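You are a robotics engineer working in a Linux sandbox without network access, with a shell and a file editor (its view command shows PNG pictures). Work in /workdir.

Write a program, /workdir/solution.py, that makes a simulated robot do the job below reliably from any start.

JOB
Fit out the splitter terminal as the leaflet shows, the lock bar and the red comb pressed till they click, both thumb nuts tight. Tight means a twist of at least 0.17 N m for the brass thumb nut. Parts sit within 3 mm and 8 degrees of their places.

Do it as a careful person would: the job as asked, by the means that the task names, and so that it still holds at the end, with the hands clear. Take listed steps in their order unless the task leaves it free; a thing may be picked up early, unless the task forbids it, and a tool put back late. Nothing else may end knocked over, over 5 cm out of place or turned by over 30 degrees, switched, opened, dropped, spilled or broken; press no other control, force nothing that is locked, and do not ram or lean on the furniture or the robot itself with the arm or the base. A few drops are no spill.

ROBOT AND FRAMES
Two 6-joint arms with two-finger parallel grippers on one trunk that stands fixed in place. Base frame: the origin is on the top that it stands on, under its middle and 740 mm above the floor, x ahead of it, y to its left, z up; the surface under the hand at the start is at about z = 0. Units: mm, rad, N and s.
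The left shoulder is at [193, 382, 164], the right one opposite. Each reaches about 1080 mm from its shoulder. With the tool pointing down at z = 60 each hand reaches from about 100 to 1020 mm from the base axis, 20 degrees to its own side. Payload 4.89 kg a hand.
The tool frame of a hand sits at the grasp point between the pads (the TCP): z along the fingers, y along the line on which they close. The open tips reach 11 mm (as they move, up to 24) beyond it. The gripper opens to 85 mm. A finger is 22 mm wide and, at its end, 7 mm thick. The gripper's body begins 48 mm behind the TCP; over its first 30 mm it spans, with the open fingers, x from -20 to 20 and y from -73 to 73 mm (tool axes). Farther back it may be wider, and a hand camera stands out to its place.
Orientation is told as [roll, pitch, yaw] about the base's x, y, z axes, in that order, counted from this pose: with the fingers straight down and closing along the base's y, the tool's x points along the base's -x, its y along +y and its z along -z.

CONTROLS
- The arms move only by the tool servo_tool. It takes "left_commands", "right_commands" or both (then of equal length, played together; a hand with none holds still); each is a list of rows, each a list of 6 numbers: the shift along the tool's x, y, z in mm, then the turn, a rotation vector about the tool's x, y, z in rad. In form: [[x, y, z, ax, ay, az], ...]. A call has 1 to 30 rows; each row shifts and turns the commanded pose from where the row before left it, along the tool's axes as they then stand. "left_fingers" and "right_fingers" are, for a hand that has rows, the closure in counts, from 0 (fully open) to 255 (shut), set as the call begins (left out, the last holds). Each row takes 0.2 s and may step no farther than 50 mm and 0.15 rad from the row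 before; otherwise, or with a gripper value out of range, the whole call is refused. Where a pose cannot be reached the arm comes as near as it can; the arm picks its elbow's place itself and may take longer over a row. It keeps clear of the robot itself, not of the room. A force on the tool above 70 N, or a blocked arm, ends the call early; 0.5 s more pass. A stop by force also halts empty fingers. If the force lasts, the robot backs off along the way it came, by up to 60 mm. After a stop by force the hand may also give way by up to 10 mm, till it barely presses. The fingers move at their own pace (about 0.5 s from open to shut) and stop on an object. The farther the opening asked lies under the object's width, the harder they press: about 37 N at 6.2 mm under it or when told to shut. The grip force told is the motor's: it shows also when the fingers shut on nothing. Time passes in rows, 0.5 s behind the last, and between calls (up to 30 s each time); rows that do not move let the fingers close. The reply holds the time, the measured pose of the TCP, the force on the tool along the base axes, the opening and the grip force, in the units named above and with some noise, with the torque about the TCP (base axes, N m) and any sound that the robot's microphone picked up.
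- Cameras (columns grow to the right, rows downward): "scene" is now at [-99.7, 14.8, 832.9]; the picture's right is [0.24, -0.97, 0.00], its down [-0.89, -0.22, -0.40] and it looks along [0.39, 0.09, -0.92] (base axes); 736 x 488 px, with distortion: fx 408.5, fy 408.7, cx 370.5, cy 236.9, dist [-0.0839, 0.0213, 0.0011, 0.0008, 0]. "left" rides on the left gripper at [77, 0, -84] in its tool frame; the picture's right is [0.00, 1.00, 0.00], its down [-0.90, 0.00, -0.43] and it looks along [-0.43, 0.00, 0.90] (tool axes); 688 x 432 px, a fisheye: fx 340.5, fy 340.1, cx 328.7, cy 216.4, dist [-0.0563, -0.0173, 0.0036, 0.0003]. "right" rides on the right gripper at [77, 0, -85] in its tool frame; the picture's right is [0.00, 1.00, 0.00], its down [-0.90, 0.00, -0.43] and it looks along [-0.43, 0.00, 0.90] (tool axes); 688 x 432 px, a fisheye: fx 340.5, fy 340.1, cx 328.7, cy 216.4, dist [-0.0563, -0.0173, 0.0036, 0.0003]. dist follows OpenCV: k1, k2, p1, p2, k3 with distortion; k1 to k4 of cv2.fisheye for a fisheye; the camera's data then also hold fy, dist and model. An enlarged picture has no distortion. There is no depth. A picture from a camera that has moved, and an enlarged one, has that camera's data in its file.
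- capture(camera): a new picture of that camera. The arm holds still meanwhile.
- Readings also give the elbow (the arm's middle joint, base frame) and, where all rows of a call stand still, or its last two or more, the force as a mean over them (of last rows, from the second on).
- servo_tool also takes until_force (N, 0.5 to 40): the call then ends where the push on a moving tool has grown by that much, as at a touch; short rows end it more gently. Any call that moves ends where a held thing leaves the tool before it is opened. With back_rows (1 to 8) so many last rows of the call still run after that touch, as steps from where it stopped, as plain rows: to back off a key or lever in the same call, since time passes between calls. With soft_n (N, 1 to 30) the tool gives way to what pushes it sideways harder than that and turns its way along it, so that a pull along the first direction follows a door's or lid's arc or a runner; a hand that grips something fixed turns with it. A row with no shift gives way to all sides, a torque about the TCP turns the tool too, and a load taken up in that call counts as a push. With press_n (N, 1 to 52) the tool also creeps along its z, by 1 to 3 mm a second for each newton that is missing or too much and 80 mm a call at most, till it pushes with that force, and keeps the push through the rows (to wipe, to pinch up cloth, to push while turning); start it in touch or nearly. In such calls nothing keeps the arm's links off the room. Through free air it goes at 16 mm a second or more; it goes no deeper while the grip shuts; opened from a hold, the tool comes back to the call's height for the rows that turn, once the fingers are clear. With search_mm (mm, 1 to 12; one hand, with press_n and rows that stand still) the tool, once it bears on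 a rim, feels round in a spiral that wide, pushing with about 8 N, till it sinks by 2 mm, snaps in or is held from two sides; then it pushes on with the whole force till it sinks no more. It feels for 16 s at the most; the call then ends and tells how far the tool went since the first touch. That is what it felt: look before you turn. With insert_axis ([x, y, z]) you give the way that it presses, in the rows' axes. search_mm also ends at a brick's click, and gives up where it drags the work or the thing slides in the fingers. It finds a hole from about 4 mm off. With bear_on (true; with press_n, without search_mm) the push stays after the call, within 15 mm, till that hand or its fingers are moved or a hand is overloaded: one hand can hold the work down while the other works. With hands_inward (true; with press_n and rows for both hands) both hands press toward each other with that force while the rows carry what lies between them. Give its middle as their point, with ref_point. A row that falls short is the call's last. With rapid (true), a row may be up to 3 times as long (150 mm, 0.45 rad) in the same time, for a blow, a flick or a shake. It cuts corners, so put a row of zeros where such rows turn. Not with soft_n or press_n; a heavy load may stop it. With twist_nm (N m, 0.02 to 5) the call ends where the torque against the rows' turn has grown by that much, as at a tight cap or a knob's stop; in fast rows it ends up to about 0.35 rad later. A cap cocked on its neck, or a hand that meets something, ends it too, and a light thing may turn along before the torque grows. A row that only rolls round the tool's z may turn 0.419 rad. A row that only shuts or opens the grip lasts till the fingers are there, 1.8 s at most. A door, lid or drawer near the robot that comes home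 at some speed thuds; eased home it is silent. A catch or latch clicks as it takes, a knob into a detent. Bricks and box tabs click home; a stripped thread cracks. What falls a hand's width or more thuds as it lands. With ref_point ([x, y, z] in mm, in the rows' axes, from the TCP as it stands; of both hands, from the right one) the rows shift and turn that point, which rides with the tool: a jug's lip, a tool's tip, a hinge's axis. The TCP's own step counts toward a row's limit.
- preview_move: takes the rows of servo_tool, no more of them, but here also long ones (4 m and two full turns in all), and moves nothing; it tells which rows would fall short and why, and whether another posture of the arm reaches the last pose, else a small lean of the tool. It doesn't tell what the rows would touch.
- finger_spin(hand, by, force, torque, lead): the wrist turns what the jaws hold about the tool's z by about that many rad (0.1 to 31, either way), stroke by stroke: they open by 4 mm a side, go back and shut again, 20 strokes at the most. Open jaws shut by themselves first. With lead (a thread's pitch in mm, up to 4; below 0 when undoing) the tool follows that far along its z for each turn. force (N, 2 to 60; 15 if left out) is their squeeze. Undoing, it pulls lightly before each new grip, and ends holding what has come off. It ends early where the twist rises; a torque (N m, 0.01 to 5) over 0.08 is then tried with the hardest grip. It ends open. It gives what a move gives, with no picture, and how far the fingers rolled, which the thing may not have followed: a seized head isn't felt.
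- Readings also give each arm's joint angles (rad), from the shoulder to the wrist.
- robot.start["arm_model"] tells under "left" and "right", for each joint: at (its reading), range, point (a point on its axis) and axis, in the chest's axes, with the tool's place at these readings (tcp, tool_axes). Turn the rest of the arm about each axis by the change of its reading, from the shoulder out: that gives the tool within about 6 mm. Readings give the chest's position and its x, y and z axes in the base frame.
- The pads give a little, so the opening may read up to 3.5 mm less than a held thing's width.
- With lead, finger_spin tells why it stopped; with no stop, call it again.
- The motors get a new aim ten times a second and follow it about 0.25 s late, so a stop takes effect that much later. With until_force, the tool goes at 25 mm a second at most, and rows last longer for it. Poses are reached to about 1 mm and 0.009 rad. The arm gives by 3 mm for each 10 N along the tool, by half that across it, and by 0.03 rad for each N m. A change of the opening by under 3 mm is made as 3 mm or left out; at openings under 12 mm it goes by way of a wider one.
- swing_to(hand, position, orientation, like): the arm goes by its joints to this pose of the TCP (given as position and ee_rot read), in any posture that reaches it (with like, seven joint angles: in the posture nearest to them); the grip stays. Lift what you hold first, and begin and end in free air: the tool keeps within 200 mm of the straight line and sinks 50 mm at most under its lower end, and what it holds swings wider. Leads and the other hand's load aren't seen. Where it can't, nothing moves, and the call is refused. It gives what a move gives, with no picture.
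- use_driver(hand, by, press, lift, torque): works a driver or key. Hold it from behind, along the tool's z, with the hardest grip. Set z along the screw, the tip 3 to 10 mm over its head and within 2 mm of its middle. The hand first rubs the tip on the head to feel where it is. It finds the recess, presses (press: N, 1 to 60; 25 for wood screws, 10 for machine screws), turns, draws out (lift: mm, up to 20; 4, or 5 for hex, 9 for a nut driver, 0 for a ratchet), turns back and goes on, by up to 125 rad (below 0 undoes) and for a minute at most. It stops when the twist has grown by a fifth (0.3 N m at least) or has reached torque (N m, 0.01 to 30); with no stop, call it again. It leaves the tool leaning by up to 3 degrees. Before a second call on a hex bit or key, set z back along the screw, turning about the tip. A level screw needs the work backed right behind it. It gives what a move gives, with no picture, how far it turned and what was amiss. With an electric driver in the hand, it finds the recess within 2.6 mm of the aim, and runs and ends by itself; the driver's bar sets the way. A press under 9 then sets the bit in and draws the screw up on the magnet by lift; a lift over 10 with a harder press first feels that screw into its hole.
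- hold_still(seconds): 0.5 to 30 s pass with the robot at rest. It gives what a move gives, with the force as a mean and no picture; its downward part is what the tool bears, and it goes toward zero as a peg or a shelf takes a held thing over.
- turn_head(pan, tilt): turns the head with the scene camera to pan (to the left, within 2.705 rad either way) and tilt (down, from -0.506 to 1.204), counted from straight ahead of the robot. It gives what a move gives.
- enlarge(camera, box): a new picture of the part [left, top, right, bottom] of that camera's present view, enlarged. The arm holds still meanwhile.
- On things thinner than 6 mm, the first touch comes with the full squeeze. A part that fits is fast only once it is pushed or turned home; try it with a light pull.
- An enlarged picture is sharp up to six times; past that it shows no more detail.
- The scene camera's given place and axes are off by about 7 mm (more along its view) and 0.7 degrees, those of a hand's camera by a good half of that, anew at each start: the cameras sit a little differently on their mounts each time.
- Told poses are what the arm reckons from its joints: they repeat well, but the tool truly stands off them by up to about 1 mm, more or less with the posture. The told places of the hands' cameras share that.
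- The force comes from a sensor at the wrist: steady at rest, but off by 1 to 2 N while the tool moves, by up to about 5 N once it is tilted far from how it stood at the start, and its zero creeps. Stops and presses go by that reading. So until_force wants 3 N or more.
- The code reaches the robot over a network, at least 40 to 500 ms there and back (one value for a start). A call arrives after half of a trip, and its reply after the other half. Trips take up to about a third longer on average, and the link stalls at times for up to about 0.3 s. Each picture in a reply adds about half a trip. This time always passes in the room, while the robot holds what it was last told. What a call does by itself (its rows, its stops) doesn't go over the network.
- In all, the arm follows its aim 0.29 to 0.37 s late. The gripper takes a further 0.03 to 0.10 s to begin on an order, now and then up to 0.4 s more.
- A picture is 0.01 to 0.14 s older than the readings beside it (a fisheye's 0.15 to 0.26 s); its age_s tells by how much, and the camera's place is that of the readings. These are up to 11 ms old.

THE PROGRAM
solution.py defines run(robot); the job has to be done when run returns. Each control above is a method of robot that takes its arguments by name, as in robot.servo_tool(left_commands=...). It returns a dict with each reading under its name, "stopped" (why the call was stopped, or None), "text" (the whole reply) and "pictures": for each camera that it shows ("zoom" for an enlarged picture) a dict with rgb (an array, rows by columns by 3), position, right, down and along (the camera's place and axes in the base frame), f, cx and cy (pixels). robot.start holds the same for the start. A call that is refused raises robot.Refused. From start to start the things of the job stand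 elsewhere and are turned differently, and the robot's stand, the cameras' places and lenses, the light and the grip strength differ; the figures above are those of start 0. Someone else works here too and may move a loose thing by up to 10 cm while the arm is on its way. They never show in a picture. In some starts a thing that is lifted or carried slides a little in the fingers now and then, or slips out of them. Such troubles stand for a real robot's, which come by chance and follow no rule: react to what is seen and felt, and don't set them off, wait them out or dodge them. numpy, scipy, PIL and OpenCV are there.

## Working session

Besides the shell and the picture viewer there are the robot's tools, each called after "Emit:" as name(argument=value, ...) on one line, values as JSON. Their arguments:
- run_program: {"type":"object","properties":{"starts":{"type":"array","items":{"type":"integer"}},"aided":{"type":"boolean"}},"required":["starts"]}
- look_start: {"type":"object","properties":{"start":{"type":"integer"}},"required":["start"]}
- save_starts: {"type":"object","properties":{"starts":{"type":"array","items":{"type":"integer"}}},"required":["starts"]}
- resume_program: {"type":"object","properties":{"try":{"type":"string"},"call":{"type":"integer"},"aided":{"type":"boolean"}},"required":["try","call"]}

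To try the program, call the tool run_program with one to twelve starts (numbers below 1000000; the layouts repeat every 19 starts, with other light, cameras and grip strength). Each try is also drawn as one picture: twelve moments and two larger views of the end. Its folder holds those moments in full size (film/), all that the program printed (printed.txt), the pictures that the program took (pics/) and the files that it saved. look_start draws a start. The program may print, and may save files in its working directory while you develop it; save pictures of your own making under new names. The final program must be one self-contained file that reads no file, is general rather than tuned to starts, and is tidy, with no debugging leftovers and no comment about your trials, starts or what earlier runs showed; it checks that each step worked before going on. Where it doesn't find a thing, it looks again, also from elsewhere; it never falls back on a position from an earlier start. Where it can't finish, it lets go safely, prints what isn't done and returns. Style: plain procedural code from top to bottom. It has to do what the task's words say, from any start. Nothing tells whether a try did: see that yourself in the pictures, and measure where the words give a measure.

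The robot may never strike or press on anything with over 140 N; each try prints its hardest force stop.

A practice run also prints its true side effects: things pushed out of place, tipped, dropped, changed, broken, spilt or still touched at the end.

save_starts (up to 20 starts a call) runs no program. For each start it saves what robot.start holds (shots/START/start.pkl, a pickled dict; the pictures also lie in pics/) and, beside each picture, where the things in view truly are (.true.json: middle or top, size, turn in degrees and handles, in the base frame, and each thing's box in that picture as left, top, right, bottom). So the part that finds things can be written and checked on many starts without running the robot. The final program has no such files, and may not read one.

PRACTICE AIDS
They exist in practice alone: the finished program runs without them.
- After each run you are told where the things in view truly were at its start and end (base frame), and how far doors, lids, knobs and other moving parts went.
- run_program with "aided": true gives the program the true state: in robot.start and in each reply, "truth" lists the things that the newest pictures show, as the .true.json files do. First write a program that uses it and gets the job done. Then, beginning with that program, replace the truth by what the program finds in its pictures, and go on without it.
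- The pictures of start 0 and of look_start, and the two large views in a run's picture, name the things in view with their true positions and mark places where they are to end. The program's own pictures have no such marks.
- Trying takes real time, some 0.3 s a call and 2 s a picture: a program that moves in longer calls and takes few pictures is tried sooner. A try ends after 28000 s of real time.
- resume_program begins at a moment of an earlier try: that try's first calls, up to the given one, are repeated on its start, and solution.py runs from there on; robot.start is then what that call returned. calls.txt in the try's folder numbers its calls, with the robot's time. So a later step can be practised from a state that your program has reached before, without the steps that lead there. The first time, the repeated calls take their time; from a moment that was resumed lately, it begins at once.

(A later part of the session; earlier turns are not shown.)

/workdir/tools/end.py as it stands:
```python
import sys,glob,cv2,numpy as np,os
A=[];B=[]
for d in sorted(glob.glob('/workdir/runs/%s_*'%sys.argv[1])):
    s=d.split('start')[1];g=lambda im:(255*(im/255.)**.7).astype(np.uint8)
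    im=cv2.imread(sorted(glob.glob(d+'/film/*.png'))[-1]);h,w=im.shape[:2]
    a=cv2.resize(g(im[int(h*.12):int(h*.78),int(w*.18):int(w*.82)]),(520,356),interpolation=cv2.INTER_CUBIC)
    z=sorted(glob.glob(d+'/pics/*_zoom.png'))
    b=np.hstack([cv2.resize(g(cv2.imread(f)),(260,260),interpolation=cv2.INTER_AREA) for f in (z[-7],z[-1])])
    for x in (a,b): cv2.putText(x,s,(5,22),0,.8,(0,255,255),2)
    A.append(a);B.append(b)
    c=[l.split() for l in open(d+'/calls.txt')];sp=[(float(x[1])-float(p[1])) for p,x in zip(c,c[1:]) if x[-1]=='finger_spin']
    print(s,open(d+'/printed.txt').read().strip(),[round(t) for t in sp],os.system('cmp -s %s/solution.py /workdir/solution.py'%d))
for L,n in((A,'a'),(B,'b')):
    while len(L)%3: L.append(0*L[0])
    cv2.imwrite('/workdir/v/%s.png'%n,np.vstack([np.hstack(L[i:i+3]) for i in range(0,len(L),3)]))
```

Emit:
run_program(starts=[83,84,85,86,87,88,89,90,92,93,94,95])

```text
start 83: the program ran to its end; ended at 1412 s after 548 calls; force stops 0; side effects: none; picture: runs/053_start83/film.png
truly, at the start (base frame, mm): black splitter block middle [526.0, 377.0, 7.0], turned -109.0 degrees; green duplex adapter middle [107.0, 151.0, 5.0], turned -32.0 degrees; green duplex adapter middle [367.0, 195.0, 5.0], turned -110.0 degrees; green duplex adapter middle [52.0, 283.0, 5.0], turned 114.0 degrees; green duplex adapter middle [148.0, 318.0, 5.0], turned 36.0 degrees; blue duplex adapter middle [177.0, 9.0, 5.0], turned 94.0 degrees; blue duplex adapter middle [423.0, 508.0, 5.0], turned 9.0 degrees; routing drum middle [253.0, 508.0, 10.0], turned -18.0 degrees; cable grommet middle [461.0, 251.0, 8.0], turned 7.0 degrees; tray spacer middle [227.0, -234.0, 9.0], turned 104.0 degrees; routing drum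 middle [353.0, 306.0, 10.0], turned -34.0 degrees; cable grommet middle [353.0, 426.0, 8.0], turned -100.0 degrees; tray spacer middle [209.0, -305.0, 9.0], turned 30.0 degrees; cream splice cassette middle [334.0, -258.0, 6.0], turned -152.0 degrees; clear cassette cover middle [477.0, -513.0, 8.0], turned -92.0 degrees; orange lock bar middle [451.0, 9.0, 5.0], turned 102.0 degrees
truly, at the end (base frame, mm): black splitter block middle [335.0, -20.0, 11.0], turned -90.0 degrees; green duplex adapter middle [252.0, 43.0, 19.0], turned -90.0 degrees; green duplex adapter middle [252.0, 85.0, 19.0], turned -90.0 degrees; green duplex adapter middle [252.0, 1.0, 19.0], turned 90.0 degrees; green duplex adapter middle [252.0, -41.0, 19.0], turned -90.0 degrees; blue duplex adapter middle [252.0, -83.0, 19.0], turned 90.0 degrees; blue duplex adapter middle [252.0, -125.0, 19.0], turned -90.0 degrees; routing drum middle [335.0, -125.0, 14.0], turned 73.0 degrees; cable grommet middle [399.0, -65.0, 22.0], turned -90.0 degrees; routing drum middle [335.0, 85.0, 14.0], turned 143.0 degrees; cable grommet middle [398.0, 25.0, 22.0], turned -90.0 degrees; cream splice cassette middle [335.0, -19.0, 27.0], turned -90.0 degrees; clear cassette cover middle [336.0, -20.0, 40.0], turned -90.0 degrees; orange lock bar middle [252.0, -20.0, 29.0], turned 90.0 degrees; brass thumb nut middle [335.0, -78.0, 45.0], turned -4.0 degrees; brass thumb nut middle [335.0, 38.0, 45.0], turned 77.0 degrees
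The terminal is fitted out.

start 84: the program ran to its end; ended at 1279 s after 480 calls; force stops 0; side effects: none; picture: runs/053_start84/film.png
truly, at the start (base frame, mm): black splitter block middle [401.0, 312.0, 7.0], turned -100.0 degrees; green duplex adapter middle [185.0, 266.0, 5.0], turned 76.0 degrees; green duplex adapter middle [410.0, 154.0, 5.0], turned -101.0 degrees; green duplex adapter middle [431.0, 456.0, 5.0], turned 104.0 degrees; green duplex adapter middle [92.0, 49.0, 5.0], turned -89.0 degrees; blue duplex adapter middle [299.0, 454.0, 5.0], turned 103.0 degrees; blue duplex adapter middle [257.0, 335.0, 5.0], turned 24.0 degrees; routing drum middle [314.0, 217.0, 10.0], turned 32.0 degrees; cable grommet middle [233.0, 233.0, 8.0], turned 95.0 degrees; tray spacer middle [362.0, -510.0, 9.0], turned 72.0 degrees; routing drum middle [543.0, 280.0, 10.0], turned 174.0 degrees; cable grommet middle [465.0, 248.0, 8.0], turned 27.0 degrees; tray spacer middle [471.0, -343.0, 9.0], turned -117.0 degrees; cream splice cassette middle [372.0, -350.0, 6.0], turned 113.0 degrees; clear cassette cover middle [100.0, -117.0, 8.0], turned 112.0 degrees; orange lock bar middle [438.0, -69.0, 5.0], turned -82.0 degrees
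truly, at the end (base frame, mm): black splitter block middle [335.0, -71.0, 11.0], turned -90.0 degrees; green duplex adapter middle [252.0, -8.0, 19.0], turned 90.0 degrees; green duplex adapter middle [252.0, 34.0, 19.0], turned -90.0 degrees; green duplex adapter middle [252.0, -91.0, 19.0], turned -90.0 degrees; green duplex adapter middle [252.0, -49.0, 19.0], turned 90.0 degrees; blue duplex adapter middle [252.0, -175.0, 19.0], turned -90.0 degrees; blue duplex adapter middle [252.0, -133.0, 19.0], turned -90.0 degrees; routing drum middle [335.0, 34.0, 14.0], turned 77.0 degrees; cable grommet middle [399.0, -115.0, 22.0], turned -90.0 degrees; tray spacer middle [335.0, -12.0, 13.0], turned 69.0 degrees; routing drum middle [335.0, -175.0, 14.0], turned 120.0 degrees; cable grommet middle [399.0, -26.0, 22.0], turned 90.0 degrees; tray spacer middle [335.0, -128.0, 13.0], turned 126.0 degrees; cream splice cassette middle [335.0, -70.0, 27.0], turned 90.0 degrees; clear cassette cover middle [334.0, -70.0, 40.0], turned 90.0 degrees; orange lock bar middle [252.0, -70.0, 29.0], turned -90.0 degrees
The terminal is fitted out.

start 85: the program ran to its end; ended at 1287 s after 442 calls; force stops 0; side effects: none; picture: runs/053_start85/film.png
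truly, at the start (base frame, mm): black splitter block middle [428.0, 298.0, 7.0], turned -167.0 degrees; green duplex adapter middle [188.0, 28.0, 5.0], turned 81.0 degrees; green duplex adapter middle [503.0, 215.0, 5.0], turned -177.0 degrees; green duplex adapter middle [108.0, 106.0, 5.0], turned 14.0 degrees; green duplex adapter middle [190.0, 275.0, 5.0], turned -118.0 degrees; blue duplex adapter middle [302.0, 218.0, 5.0], turned -65.0 degrees; blue duplex adapter middle [322.0, 369.0, 5.0], turned 4.0 degrees; routing drum middle [79.0, 229.0, 10.0], turned 11.0 degrees; cable grommet middle [435.0, 205.0, 8.0], turned -6.0 degrees; tray spacer middle [580.0, -390.0, 9.0], turned -66.0 degrees; routing drum middle [328.0, 114.0, 10.0], turned -14.0 degrees; cable grommet middle [206.0, 113.0, 8.0], turned 127.0 degrees; tray spacer middle [136.0, -257.0, 9.0], turned -78.0 degrees; cream splice cassette middle [130.0, -122.0, 6.0], turned -121.0 degrees; clear cassette cover middle [358.0, -390.0, 8.0], turned 150.0 degrees; orange lock bar middle [447.0, -103.0, 5.0], turned -87.0 degrees
truly, at the end (base frame, mm): black splitter block middle [334.0, -121.0, 11.0], turned -90.0 degrees; green duplex adapter middle [252.0, -141.0, 19.0], turned -90.0 degrees; green duplex adapter middle [252.0, -58.0, 19.0], turned -90.0 degrees; green duplex adapter middle [252.0, -15.0, 19.0], turned -90.0 degrees; green duplex adapter middle [252.0, -99.0, 19.0], turned -90.0 degrees; blue duplex adapter middle [252.0, -183.0, 19.0], turned 90.0 degrees; blue duplex adapter middle [252.0, -225.0, 19.0], turned 90.0 degrees; routing drum middle [335.0, -225.0, 14.0], turned 103.0 degrees; cable grommet middle [398.0, -165.0, 22.0], turned -90.0 degrees; routing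 drum middle [335.0, -16.0, 14.0], turned -14.0 degrees; cable grommet middle [399.0, -75.0, 22.0], turned 90.0 degrees; tray spacer middle [335.0, -178.0, 13.0], turned -57.0 degrees; cream splice cassette middle [336.0, -120.0, 27.0], turned -90.0 degrees; clear cassette cover middle [334.0, -121.0, 40.0], turned 90.0 degrees; orange lock bar middle [252.0, -120.0, 29.0], turned -90.0 degrees; brass thumb nut middle [335.0, -62.0, 45.0], turned 159.0 degrees
The terminal is fitted out.

start 86: the program ran to its end; ended at 1963 s after 708 calls; force stops 0; side effects: none; picture: runs/053_start86/film.png
truly, at the start (base frame, mm): black splitter block middle [378.0, 349.0, 7.0], turned -78.0 degrees; green duplex adapter middle [463.0, 217.0, 5.0], turned 33.0 degrees; green duplex adapter middle [253.0, 164.0, 5.0], turned -91.0 degrees; green duplex adapter middle [330.0, 76.0, 5.0], turned 96.0 degrees; green duplex adapter middle [295.0, 270.0, 5.0], turned -17.0 degrees; blue duplex adapter middle [360.0, 146.0, 5.0], turned 177.0 degrees; blue duplex adapter middle [186.0, 297.0, 5.0], turned 21.0 degrees; routing drum middle [144.0, 187.0, 10.0], turned -59.0 degrees; cable grommet middle [387.0, 84.0, 8.0], turned 25.0 degrees; tray spacer middle [181.0, -322.0, 9.0], turned -108.0 degrees; routing drum middle [222.0, 81.0, 10.0], turned 91.0 degrees; cable grommet middle [524.0, 161.0, 8.0], turned -141.0 degrees; tray spacer middle [244.0, -434.0, 9.0], turned -125.0 degrees; cream splice cassette middle [398.0, -614.0, 6.0], turned 177.0 degrees; clear cassette cover middle [121.0, -163.0, 8.0], turned 39.0 degrees; orange lock bar middle [444.0, 9.0, 5.0], turned -81.0 degrees
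truly, at the end (base frame, mm): black splitter block middle [335.0, -121.0, 11.0], turned -90.0 degrees; green duplex adapter middle [252.0, -16.0, 19.0], turned 90.0 degrees; green duplex adapter middle [252.0, -58.0, 19.0], turned -90.0 degrees; green duplex adapter middle [252.0, -141.0, 19.0], turned 90.0 degrees; green duplex adapter middle [252.0, -99.0, 19.0], turned -90.0 degrees; blue duplex adapter middle [252.0, -183.0, 19.0], turned 90.0 degrees; blue duplex adapter middle [252.0, -225.0, 19.0], turned -90.0 degrees; routing drum middle [335.0, -225.0, 14.0], turned 72.0 degrees; cable grommet middle [399.0, -76.0, 22.0], turned 90.0 degrees; routing drum middle [335.0, -16.0, 14.0], turned -111.0 degrees; cable grommet middle [398.0, -165.0, 22.0], turned -90.0 degrees; cream splice cassette middle [335.0, -120.0, 27.0], turned 90.0 degrees; clear cassette cover middle [335.0, -121.0, 40.0], turned 90.0 degrees; orange lock bar middle [252.0, -120.0, 29.0], turned -90.0 degrees; brass thumb nut middle [335.0, -62.0, 45.0], turned -28.0 degrees; brass thumb nut middle [335.0, -178.0, 45.0], turned 101.0 degrees
The terminal is fitted out.

start 87: the program ran to its end; ended at 1220 s after 441 calls; force stops 0; side effects: none; picture: runs/053_start87/film.png
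truly, at the start (base frame, mm): black splitter block middle [439.0, 132.0, 7.0], turned -21.0 degrees; green duplex adapter middle [186.0, 112.0, 5.0], turned -151.0 degrees; green duplex adapter middle [261.0, 278.0, 5.0], turned -8.0 degrees; green duplex adapter middle [206.0, 257.0, 5.0], turned -168.0 degrees; green duplex adapter middle [418.0, 282.0, 5.0], turned -121.0 degrees; blue duplex adapter middle [142.0, 277.0, 5.0], turned 97.0 degrees; blue duplex adapter middle [259.0, 140.0, 5.0], turned -161.0 degrees; routing drum middle [505.0, 222.0, 10.0], turned 148.0 degrees; cable grommet middle [332.0, 370.0, 8.0], turned 58.0 degrees; tray spacer middle [128.0, -81.0, 9.0], turned -168.0 degrees; routing drum middle [109.0, 50.0, 10.0], turned -17.0 degrees; cable grommet middle [323.0, 118.0, 8.0], turned 72.0 degrees; tray spacer middle [186.0, -211.0, 9.0], turned 73.0 degrees; cream splice cassette middle [308.0, -335.0, 6.0], turned 156.0 degrees; clear cassette cover middle [276.0, -517.0, 8.0], turned 7.0 degrees; orange lock bar middle [444.0, -113.0, 5.0], turned -84.0 degrees
truly, at the end (base frame, mm): black splitter block middle [335.0, -70.0, 11.0], turned -91.0 degrees; green duplex adapter middle [252.0, 35.0, 19.0], turned 90.0 degrees; green duplex adapter middle [252.0, -49.0, 19.0], turned -90.0 degrees; green duplex adapter middle [252.0, -91.0, 19.0], turned 90.0 degrees; green duplex adapter middle [252.0, -7.0, 19.0], turned -90.0 degrees; blue duplex adapter middle [252.0, -175.0, 19.0], turned -90.0 degrees; blue duplex adapter middle [252.0, -133.0, 19.0], turned 90.0 degrees; routing drum middle [336.0, 35.0, 14.0], turned -32.0 degrees; cable grommet middle [399.0, -25.0, 22.0], turned -90.0 degrees; routing drum middle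 [335.0, -175.0, 14.0], turned 74.0 degrees; cable grommet middle [398.0, -115.0, 22.0], turned -90.0 degrees; tray spacer middle [335.0, -128.0, 13.0], turned 160.0 degrees; cream splice cassette middle [335.0, -70.0, 27.0], turned 90.0 degrees; clear cassette cover middle [336.0, -70.0, 40.0], turned 90.0 degrees; orange lock bar middle [252.0, -70.0, 29.0], turned -90.0 degrees; brass thumb nut middle [335.0, -12.0, 45.0], turned 8.0 degrees
The terminal is fitted out.

start 88: the program ran to its end; ended at 1604 s after 595 calls; force stops 1, the hardest at 70 N; side effects: none; picture: runs/053_start88/film.png
truly, at the start (base frame, mm): black splitter block middle [284.0, 386.0, 7.0], turned -139.0 degrees; green duplex adapter middle [81.0, 237.0, 5.0], turned 16.0 degrees; green duplex adapter middle [365.0, 355.0, 5.0], turned 55.0 degrees; green duplex adapter middle [343.0, 113.0, 5.0], turned -111.0 degrees; green duplex adapter middle [620.0, 167.0, 5.0], turned 21.0 degrees; blue duplex adapter middle [313.0, 171.0, 5.0], turned -173.0 degrees; blue duplex adapter middle [119.0, -31.0, 5.0], turned 32.0 degrees; routing drum middle [433.0, 131.0, 10.0], turned 120.0 degrees; cable grommet middle [586.0, 269.0, 8.0], turned 116.0 degrees; tray spacer middle [353.0, -423.0, 9.0], turned 8.0 degrees; routing drum middle [232.0, 224.0, 10.0], turned -84.0 degrees; cable grommet middle [137.0, 321.0, 8.0], turned -79.0 degrees; tray spacer middle [119.0, -270.0, 9.0], turned 166.0 degrees; cream splice cassette middle [251.0, -407.0, 6.0], turned -92.0 degrees; clear cassette cover middle [381.0, -618.0, 8.0], turned -51.0 degrees; orange lock bar middle [432.0, -105.0, 5.0], turned -93.0 degrees
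truly, at the end (base frame, mm): black splitter block middle [335.0, -121.0, 11.0], turned -90.0 degrees; green duplex adapter middle [252.0, -141.0, 19.0], turned -90.0 degrees; green duplex adapter middle [252.0, -100.0, 19.0], turned 90.0 degrees; green duplex adapter middle [252.0, -15.0, 19.0], turned -90.0 degrees; green duplex adapter middle [252.0, -58.0, 19.0], turned 90.0 degrees; blue duplex adapter middle [252.0, -183.0, 19.0], turned 90.0 degrees; blue duplex adapter middle [252.0, -225.0, 19.0], turned 90.0 degrees; routing drum middle [335.0, -15.0, 14.0], turned -127.0 degrees; cable grommet middle [399.0, -76.0, 22.0], turned 90.0 degrees; tray spacer middle [336.0, -62.0, 13.0], turned 22.0 degrees; routing drum middle [335.0, -225.0, 14.0], turned 141.0 degrees; cable grommet middle [399.0, -166.0, 22.0], turned 90.0 degrees; tray spacer middle [335.0, -178.0, 13.0], turned -105.0 degrees; cream splice cassette middle [335.0, -120.0, 27.0], turned -90.0 degrees; clear cassette cover middle [335.0, -121.0, 40.0], turned -90.0 degrees; orange lock bar middle [252.0, -120.0, 29.0], turned -90.0 degrees
The terminal is fitted out.

start 89: the program ran to its end; ended at 1321 s after 502 calls; force stops 1, the hardest at 89 N; side effects: none; picture: runs/053_start89/film.png
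truly, at the start (base frame, mm): black splitter block middle [189.0, 323.0, 7.0], turned 93.0 degrees; green duplex adapter middle [388.0, 107.0, 5.0], turned 7.0 degrees; green duplex adapter middle [242.0, 100.0, 5.0], turned -138.0 degrees; green duplex adapter middle [457.0, 392.0, 5.0], turned -88.0 degrees; green duplex adapter middle [233.0, 209.0, 5.0], turned -66.0 degrees; blue duplex adapter middle [161.0, -109.0, 5.0], turned -157.0 degrees; blue duplex adapter middle [85.0, 72.0, 5.0], turned -36.0 degrees; routing drum middle [589.0, 190.0, 10.0], turned 122.0 degrees; cable grommet middle [301.0, 151.0, 8.0], turned -166.0 degrees; tray spacer middle [472.0, -513.0, 9.0], turned -49.0 degrees; routing drum middle [144.0, -26.0, 10.0], turned -149.0 degrees; cable grommet middle [162.0, 105.0, 8.0], turned 159.0 degrees; tray spacer middle [319.0, -655.0, 9.0], turned 4.0 degrees; cream splice cassette middle [241.0, -510.0, 6.0], turned 169.0 degrees; clear cassette cover middle [434.0, -441.0, 8.0], turned -13.0 degrees; orange lock bar middle [454.0, -121.0, 5.0], turned -101.0 degrees
truly, at the end (base frame, mm): black splitter block middle [335.0, -120.0, 11.0], turned -90.0 degrees; green duplex adapter middle [252.0, -57.0, 19.0], turned 90.0 degrees; green duplex adapter middle [252.0, -99.0, 19.0], turned -90.0 degrees; green duplex adapter middle [252.0, -141.0, 19.0], turned 90.0 degrees; green duplex adapter middle [252.0, -15.0, 19.0], turned -90.0 degrees; blue duplex adapter middle [252.0, -183.0, 19.0], turned 89.0 degrees; blue duplex adapter middle [252.0, -225.0, 19.0], turned -90.0 degrees; routing drum middle [335.0, -15.0, 14.0], turned -105.0 degrees; cable grommet middle [399.0, -165.0, 22.0], turned 90.0 degrees; tray spacer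 middle [335.0, -178.0, 13.0], turned 156.0 degrees; routing drum middle [335.0, -225.0, 14.0], turned -81.0 degrees; cable grommet middle [399.0, -75.0, 22.0], turned 90.0 degrees; cream splice cassette middle [335.0, -120.0, 27.0], turned 90.0 degrees; clear cassette cover middle [336.0, -120.0, 40.0], turned -90.0 degrees; orange lock bar middle [252.0, -120.0, 29.0], turned -90.0 degrees; brass thumb nut middle [335.0, -178.0, 45.0], turned 43.0 degrees
The terminal is fitted out.

start 90: the program ran to its end; ended at 1278 s after 442 calls; force stops 0; side effects: none; picture: runs/053_start90/film.png
truly, at the start (base frame, mm): black splitter block middle [429.0, 298.0, 7.0], turned 115.0 degrees; green duplex adapter middle [338.0, 360.0, 5.0], turned 83.0 degrees; green duplex adapter middle [267.0, 392.0, 5.0], turned -161.0 degrees; green duplex adapter middle [322.0, 421.0, 5.0], turned 75.0 degrees; green duplex adapter middle [168.0, 117.0, 5.0], turned 80.0 degrees; blue duplex adapter middle [337.0, 280.0, 5.0], turned 54.0 degrees; blue duplex adapter middle [146.0, 197.0, 5.0], turned -8.0 degrees; routing drum middle [547.0, 403.0, 10.0], turned -22.0 degrees; cable grommet middle [160.0, 345.0, 8.0], turned -123.0 degrees; tray spacer middle [281.0, -316.0, 9.0], turned -105.0 degrees; routing drum middle [435.0, 571.0, 10.0], turned -103.0 degrees; cable grommet middle [203.0, 409.0, 8.0], turned 44.0 degrees; tray spacer middle [199.0, -50.0, 9.0], turned -49.0 degrees; cream splice cassette middle [153.0, -276.0, 6.0], turned 97.0 degrees; clear cassette cover middle [335.0, -184.0, 8.0], turned -68.0 degrees; orange lock bar middle [467.0, 27.0, 5.0], turned -92.0 degrees
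truly, at the end (base frame, mm): black splitter block middle [335.0, 80.0, 11.0], turned 90.0 degrees; green duplex adapter middle [252.0, 143.0, 19.0], turned 90.0 degrees; green duplex adapter middle [252.0, 59.0, 19.0], turned -90.0 degrees; green duplex adapter middle [252.0, 101.0, 19.0], turned -90.0 degrees; green duplex adapter middle [252.0, 185.0, 19.0], turned -90.0 degrees; blue duplex adapter middle [252.0, -25.0, 19.0], turned -90.0 degrees; blue duplex adapter middle [252.0, 17.0, 19.0], turned 90.0 degrees; routing drum middle [335.0, -25.0, 14.0], turned -158.0 degrees; cable grommet middle [399.0, 35.0, 22.0], turned -90.0 degrees; routing drum middle [335.0, 185.0, 14.0], turned -13.0 degrees; cable grommet middle [399.0, 125.0, 22.0], turned -90.0 degrees; cream splice cassette middle [335.0, 80.0, 28.0], turned 90.0 degrees; clear cassette cover middle [335.0, 80.0, 40.0], turned -90.0 degrees; orange lock bar middle [252.0, 80.0, 29.0], turned -90.0 degrees; brass thumb nut middle [335.0, 22.0, 45.0], turned 15.0 degrees; brass thumb nut middle [335.0, 138.0, 45.0], turned 68.0 degrees
The terminal is fitted out.

start 92: the program ran to its end; ended at 1337 s after 485 calls; force stops 0; side effects: none; picture: runs/053_start92/film.png
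truly, at the start (base frame, mm): black splitter block middle [346.0, 282.0, 7.0], turned -128.0 degrees; green duplex adapter middle [237.0, 80.0, 5.0], turned 76.0 degrees; green duplex adapter middle [424.0, 173.0, 5.0], turned -122.0 degrees; green duplex adapter middle [451.0, 7.0, 5.0], turned 32.0 degrees; green duplex adapter middle [279.0, 395.0, 5.0], turned -71.0 degrees; blue duplex adapter middle [97.0, -44.0, 5.0], turned -155.0 degrees; blue duplex adapter middle [652.0, 190.0, 5.0], turned -69.0 degrees; routing drum middle [348.0, 169.0, 10.0], turned -42.0 degrees; tray spacer middle [568.0, -440.0, 9.0], turned -12.0 degrees; routing drum middle [115.0, 142.0, 10.0], turned -140.0 degrees; cable grommet middle [362.0, 390.0, 8.0], turned 31.0 degrees; cream splice cassette middle [214.0, -368.0, 6.0], turned -105.0 degrees; clear cassette cover middle [322.0, -385.0, 8.0], turned -97.0 degrees; orange lock bar middle [433.0, -195.0, 5.0], turned -96.0 degrees; brass thumb nut middle [395.0, -389.0, 9.0], turned 92.0 degrees; brass thumb nut middle [279.0, -498.0, 9.0], turned 137.0 degrees
truly, at the end (base frame, mm): black splitter block middle [335.0, -120.0, 11.0], turned -90.0 degrees; green duplex adapter middle [252.0, -57.0, 19.0], turned 90.0 degrees; green duplex adapter middle [252.0, -15.0, 19.0], turned -90.0 degrees; green duplex adapter middle [252.0, -99.0, 19.0], turned 91.0 degrees; green duplex adapter middle [252.0, -141.0, 19.0], turned 90.0 degrees; blue duplex adapter middle [252.0, -225.0, 19.0], turned -90.0 degrees; blue duplex adapter middle [252.0, -183.0, 19.0], turned -90.0 degrees; routing drum middle [335.0, -225.0, 14.0], turned 138.0 degrees; cable grommet middle [399.0, -165.0, 22.0], turned 90.0 degrees; tray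 spacer middle [336.0, -62.0, 13.0], turned 122.0 degrees; routing drum middle [335.0, -15.0, 14.0], turned 107.0 degrees; cable grommet middle [398.0, -75.0, 22.0], turned 90.0 degrees; cream splice cassette middle [335.0, -120.0, 27.0], turned -90.0 degrees; clear cassette cover middle [335.0, -120.0, 40.0], turned -90.0 degrees; orange lock bar middle [252.0, -120.0, 29.0], turned -90.0 degrees; brass thumb nut middle [335.0, -62.0, 45.0], turned 65.0 degrees
The terminal is fitted out.

start 93: the program ran to its end; ended at 1558 s after 559 calls; force stops 0; side effects: none; picture: runs/053_start93/film.png
truly, at the start (base frame, mm): black splitter block middle [303.0, 231.0, 7.0], turned -146.0 degrees; green duplex adapter middle [457.0, 365.0, 5.0], turned -6.0 degrees; green duplex adapter middle [340.0, 342.0, 5.0], turned 1.0 degrees; green duplex adapter middle [187.0, 379.0, 5.0], turned 72.0 degrees; green duplex adapter middle [83.0, 162.0, 5.0], turned -179.0 degrees; blue duplex adapter middle [280.0, 484.0, 5.0], turned 1.0 degrees; blue duplex adapter middle [174.0, 76.0, 5.0], turned -138.0 degrees; routing drum middle [112.0, 286.0, 10.0], turned 90.0 degrees; cable grommet middle [430.0, 314.0, 8.0], turned -3.0 degrees; tray spacer middle [432.0, 73.0, 9.0], turned -152.0 degrees; routing drum middle [631.0, 283.0, 10.0], turned 108.0 degrees; cable grommet middle [404.0, 192.0, 8.0], turned 122.0 degrees; tray spacer middle [213.0, -368.0, 9.0], turned -72.0 degrees; cream splice cassette middle [61.0, -211.0, 6.0], turned -159.0 degrees; clear cassette cover middle [277.0, -291.0, 8.0], turned -84.0 degrees; orange lock bar middle [427.0, -94.0, 5.0], turned -96.0 degrees
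truly, at the end (base frame, mm): black splitter block middle [335.0, -21.0, 11.0], turned -90.0 degrees; green duplex adapter middle [252.0, 43.0, 19.0], turned 90.0 degrees; green duplex adapter middle [252.0, 85.0, 19.0], turned 90.0 degrees; green duplex adapter middle [252.0, -41.0, 19.0], turned -90.0 degrees; green duplex adapter middle [252.0, 1.0, 19.0], turned -90.0 degrees; blue duplex adapter middle [252.0, -125.0, 19.0], turned 90.0 degrees; blue duplex adapter middle [252.0, -83.0, 19.0], turned -90.0 degrees; routing drum middle [335.0, -125.0, 14.0], turned -157.0 degrees; cable grommet middle [399.0, -65.0, 22.0], turned -90.0 degrees; tray spacer middle [335.0, 38.0, 13.0], turned -69.0 degrees; routing drum middle [335.0, 84.0, 14.0], turned 175.0 degrees; cable grommet middle [399.0, 24.0, 22.0], turned -90.0 degrees; cream splice cassette middle [335.0, -21.0, 27.0], turned -90.0 degrees; clear cassette cover middle [334.0, -20.0, 40.0], turned -90.0 degrees; orange lock bar middle [252.0, -20.0, 29.0], turned -90.0 degrees; brass thumb nut middle [335.0, -78.0, 45.0], turned 129.0 degrees
The terminal is fitted out.

start 94: the program ran to its end; ended at 1166 s after 441 calls; force stops 1, the hardest at 110 N; side effects: none; picture: runs/053_start94/film.png
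truly, at the start (base frame, mm): black splitter block middle [257.0, 135.0, 7.0], turned -171.0 degrees; green duplex adapter middle [146.0, 64.0, 5.0], turned -21.0 degrees; green duplex adapter middle [440.0, 288.0, 5.0], turned 138.0 degrees; green duplex adapter middle [373.0, 143.0, 5.0], turned -20.0 degrees; green duplex adapter middle [226.0, 410.0, 5.0], turned -40.0 degrees; blue duplex adapter middle [534.0, 159.0, 5.0], turned 170.0 degrees; blue duplex adapter middle [137.0, -63.0, 5.0], turned -124.0 degrees; routing drum middle [526.0, 267.0, 10.0], turned 156.0 degrees; cable grommet middle [226.0, 60.0, 8.0], turned 64.0 degrees; tray spacer middle [464.0, -400.0, 9.0], turned -160.0 degrees; routing drum middle [301.0, 282.0, 10.0], turned 51.0 degrees; cable grommet middle [431.0, 381.0, 8.0], turned -141.0 degrees; tray spacer middle [194.0, -357.0, 9.0], turned 77.0 degrees; cream splice cassette middle [229.0, -528.0, 6.0], turned 35.0 degrees; clear cassette cover middle [331.0, -369.0, 8.0], turned -92.0 degrees; orange lock bar middle [411.0, -129.0, 5.0], turned -89.0 degrees
truly, at the end (base frame, mm): black splitter block middle [335.0, -120.0, 11.0], turned -90.0 degrees; green duplex adapter middle [252.0, -100.0, 19.0], turned 91.0 degrees; green duplex adapter middle [252.0, -58.0, 19.0], turned -90.0 degrees; green duplex adapter middle [252.0, -16.0, 19.0], turned 90.0 degrees; green duplex adapter middle [252.0, -141.0, 19.0], turned 90.0 degrees; blue duplex adapter middle [252.0, -225.0, 19.0], turned 90.0 degrees; blue duplex adapter middle [252.0, -183.0, 19.0], turned 90.0 degrees; routing drum middle [335.0, -225.0, 14.0], turned -2.0 degrees; cable grommet middle [399.0, -165.0, 22.0], turned 91.0 degrees; tray spacer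 middle [335.0, -62.0, 13.0], turned -143.0 degrees; routing drum middle [335.0, -15.0, 14.0], turned -106.0 degrees; cable grommet middle [398.0, -75.0, 22.0], turned -90.0 degrees; tray spacer middle [335.0, -178.0, 13.0], turned -114.0 degrees; cream splice cassette middle [335.0, -120.0, 28.0], turned 90.0 degrees; clear cassette cover middle [335.0, -121.0, 40.0], turned -90.0 degrees; orange lock bar middle [252.0, -120.0, 29.0], turned -90.0 degrees
The terminal is fitted out.

start 95: the program ran to its end; ended at 1341 s after 509 calls; force stops 0; side effects: none; picture: runs/053_start95/film.png
truly, at the start (base frame, mm): black splitter block middle [367.0, 321.0, 7.0], turned 76.0 degrees; green duplex adapter middle [204.0, 509.0, 5.0], turned 152.0 degrees; green duplex adapter middle [169.0, 364.0, 5.0], turned 51.0 degrees; green duplex adapter middle [121.0, 235.0, 5.0], turned 17.0 degrees; green duplex adapter middle [266.0, 648.0, 5.0], turned -1.0 degrees; blue duplex adapter middle [304.0, 584.0, 5.0], turned -170.0 degrees; blue duplex adapter middle [118.0, 39.0, 5.0], turned 71.0 degrees; routing drum middle [399.0, 438.0, 10.0], turned -151.0 degrees; cable grommet middle [9.0, 201.0, 8.0], turned 78.0 degrees; tray spacer middle [472.0, -168.0, 9.0], turned -99.0 degrees; routing drum middle [467.0, 550.0, 10.0], turned 18.0 degrees; cable grommet middle [254.0, 320.0, 8.0], turned 130.0 degrees; tray spacer middle [216.0, -224.0, 9.0], turned -40.0 degrees; cream splice cassette middle [80.0, -146.0, 6.0], turned -85.0 degrees; clear cassette cover middle [307.0, -137.0, 8.0], turned -87.0 degrees; orange lock bar middle [387.0, 110.0, 5.0], turned -84.0 degrees
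truly, at the end (base frame, mm): black splitter block middle [286.0, 129.0, 11.0], turned 90.0 degrees; green duplex adapter middle [202.0, 150.0, 19.0], turned 90.0 degrees; green duplex adapter middle [202.0, 109.0, 19.0], turned -90.0 degrees; green duplex adapter middle [202.0, 235.0, 19.0], turned -90.0 degrees; green duplex adapter middle [202.0, 192.0, 19.0], turned -90.0 degrees; blue duplex adapter middle [202.0, 67.0, 19.0], turned -90.0 degrees; blue duplex adapter middle [202.0, 25.0, 19.0], turned 90.0 degrees; routing drum middle [285.0, 234.0, 14.0], turned 6.0 degrees; cable grommet middle [348.0, 85.0, 22.0], turned 89.0 degrees; tray spacer middle [285.0, 188.0, 13.0], turned 16.0 degrees; routing drum middle [285.0, 25.0, 14.0], turned -117.0 degrees; cable grommet middle [348.0, 174.0, 22.0], turned 90.0 degrees; cream splice cassette middle [285.0, 130.0, 27.0], turned -90.0 degrees; clear cassette cover middle [285.0, 129.0, 40.0], turned -90.0 degrees; orange lock bar middle [202.0, 130.0, 29.0], turned -90.0 degrees; brass thumb nut middle [285.0, 72.0, 45.0], turned 18.0 degrees
The terminal is fitted out.
```

```bash
cd /workdir; python tools/end.py 053; for r in 88 89 94; do echo == $r; ls runs/053_start$r | head -20; grep -n -i "force\|stop" runs/053_start$r/calls.txt | head -5; done; sed -n 1,8p runs/053_start94/calls.txt | cut -c1-250
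```

```text
83 The terminal is fitted out. [65, 60, 32, 12, 61, 61, 34, 12] 0
84 The terminal is fitted out. [67, 62, 24, 13, 62, 62, 36, 12] 0
85 The terminal is fitted out. [66, 63, 34, 12, 65, 63, 36, 13] 0
86 The terminal is fitted out. [63, 60, 33, 12, 60, 60, 34, 12] 0
87 The terminal is fitted out. [63, 60, 24, 12, 59, 60, 34, 12] 0
88 The terminal is fitted out. [64, 61, 25, 11, 61, 61, 34, 12] 0
89 The terminal is fitted out. [67, 62, 26, 12, 62, 62, 35, 12] 0
90 The terminal is fitted out. [64, 62, 34, 14, 62, 62, 36, 13] 0
92 The terminal is fitted out. [65, 62, 34, 12, 60, 61, 35, 12] 0
93 The terminal is fitted out. [65, 61, 32, 12, 62, 61, 35, 12] 0
94 The terminal is fitted out. [66, 62, 32, 12, 60, 62, 36, 12] 0
95 The terminal is fitted out. [64, 61, 34, 12, 61, 62, 35, 12] 0
== 88
calls.txt
film
film.png
pics
printed.txt
solution.py
== 89
calls.txt
film
film.png
pics
printed.txt
solution.py
== 94
calls.txt
film
film.png
pics
printed.txt
solution.py
1 1.1 s servo_tool
2 2.5 s servo_tool
3 7.6 s servo_tool
4 10.8 s servo_tool
5 12.1 s servo_tool
6 12.2 s enlarge
7 15.8 s servo_tool
8 17.1 s servo_tool
```

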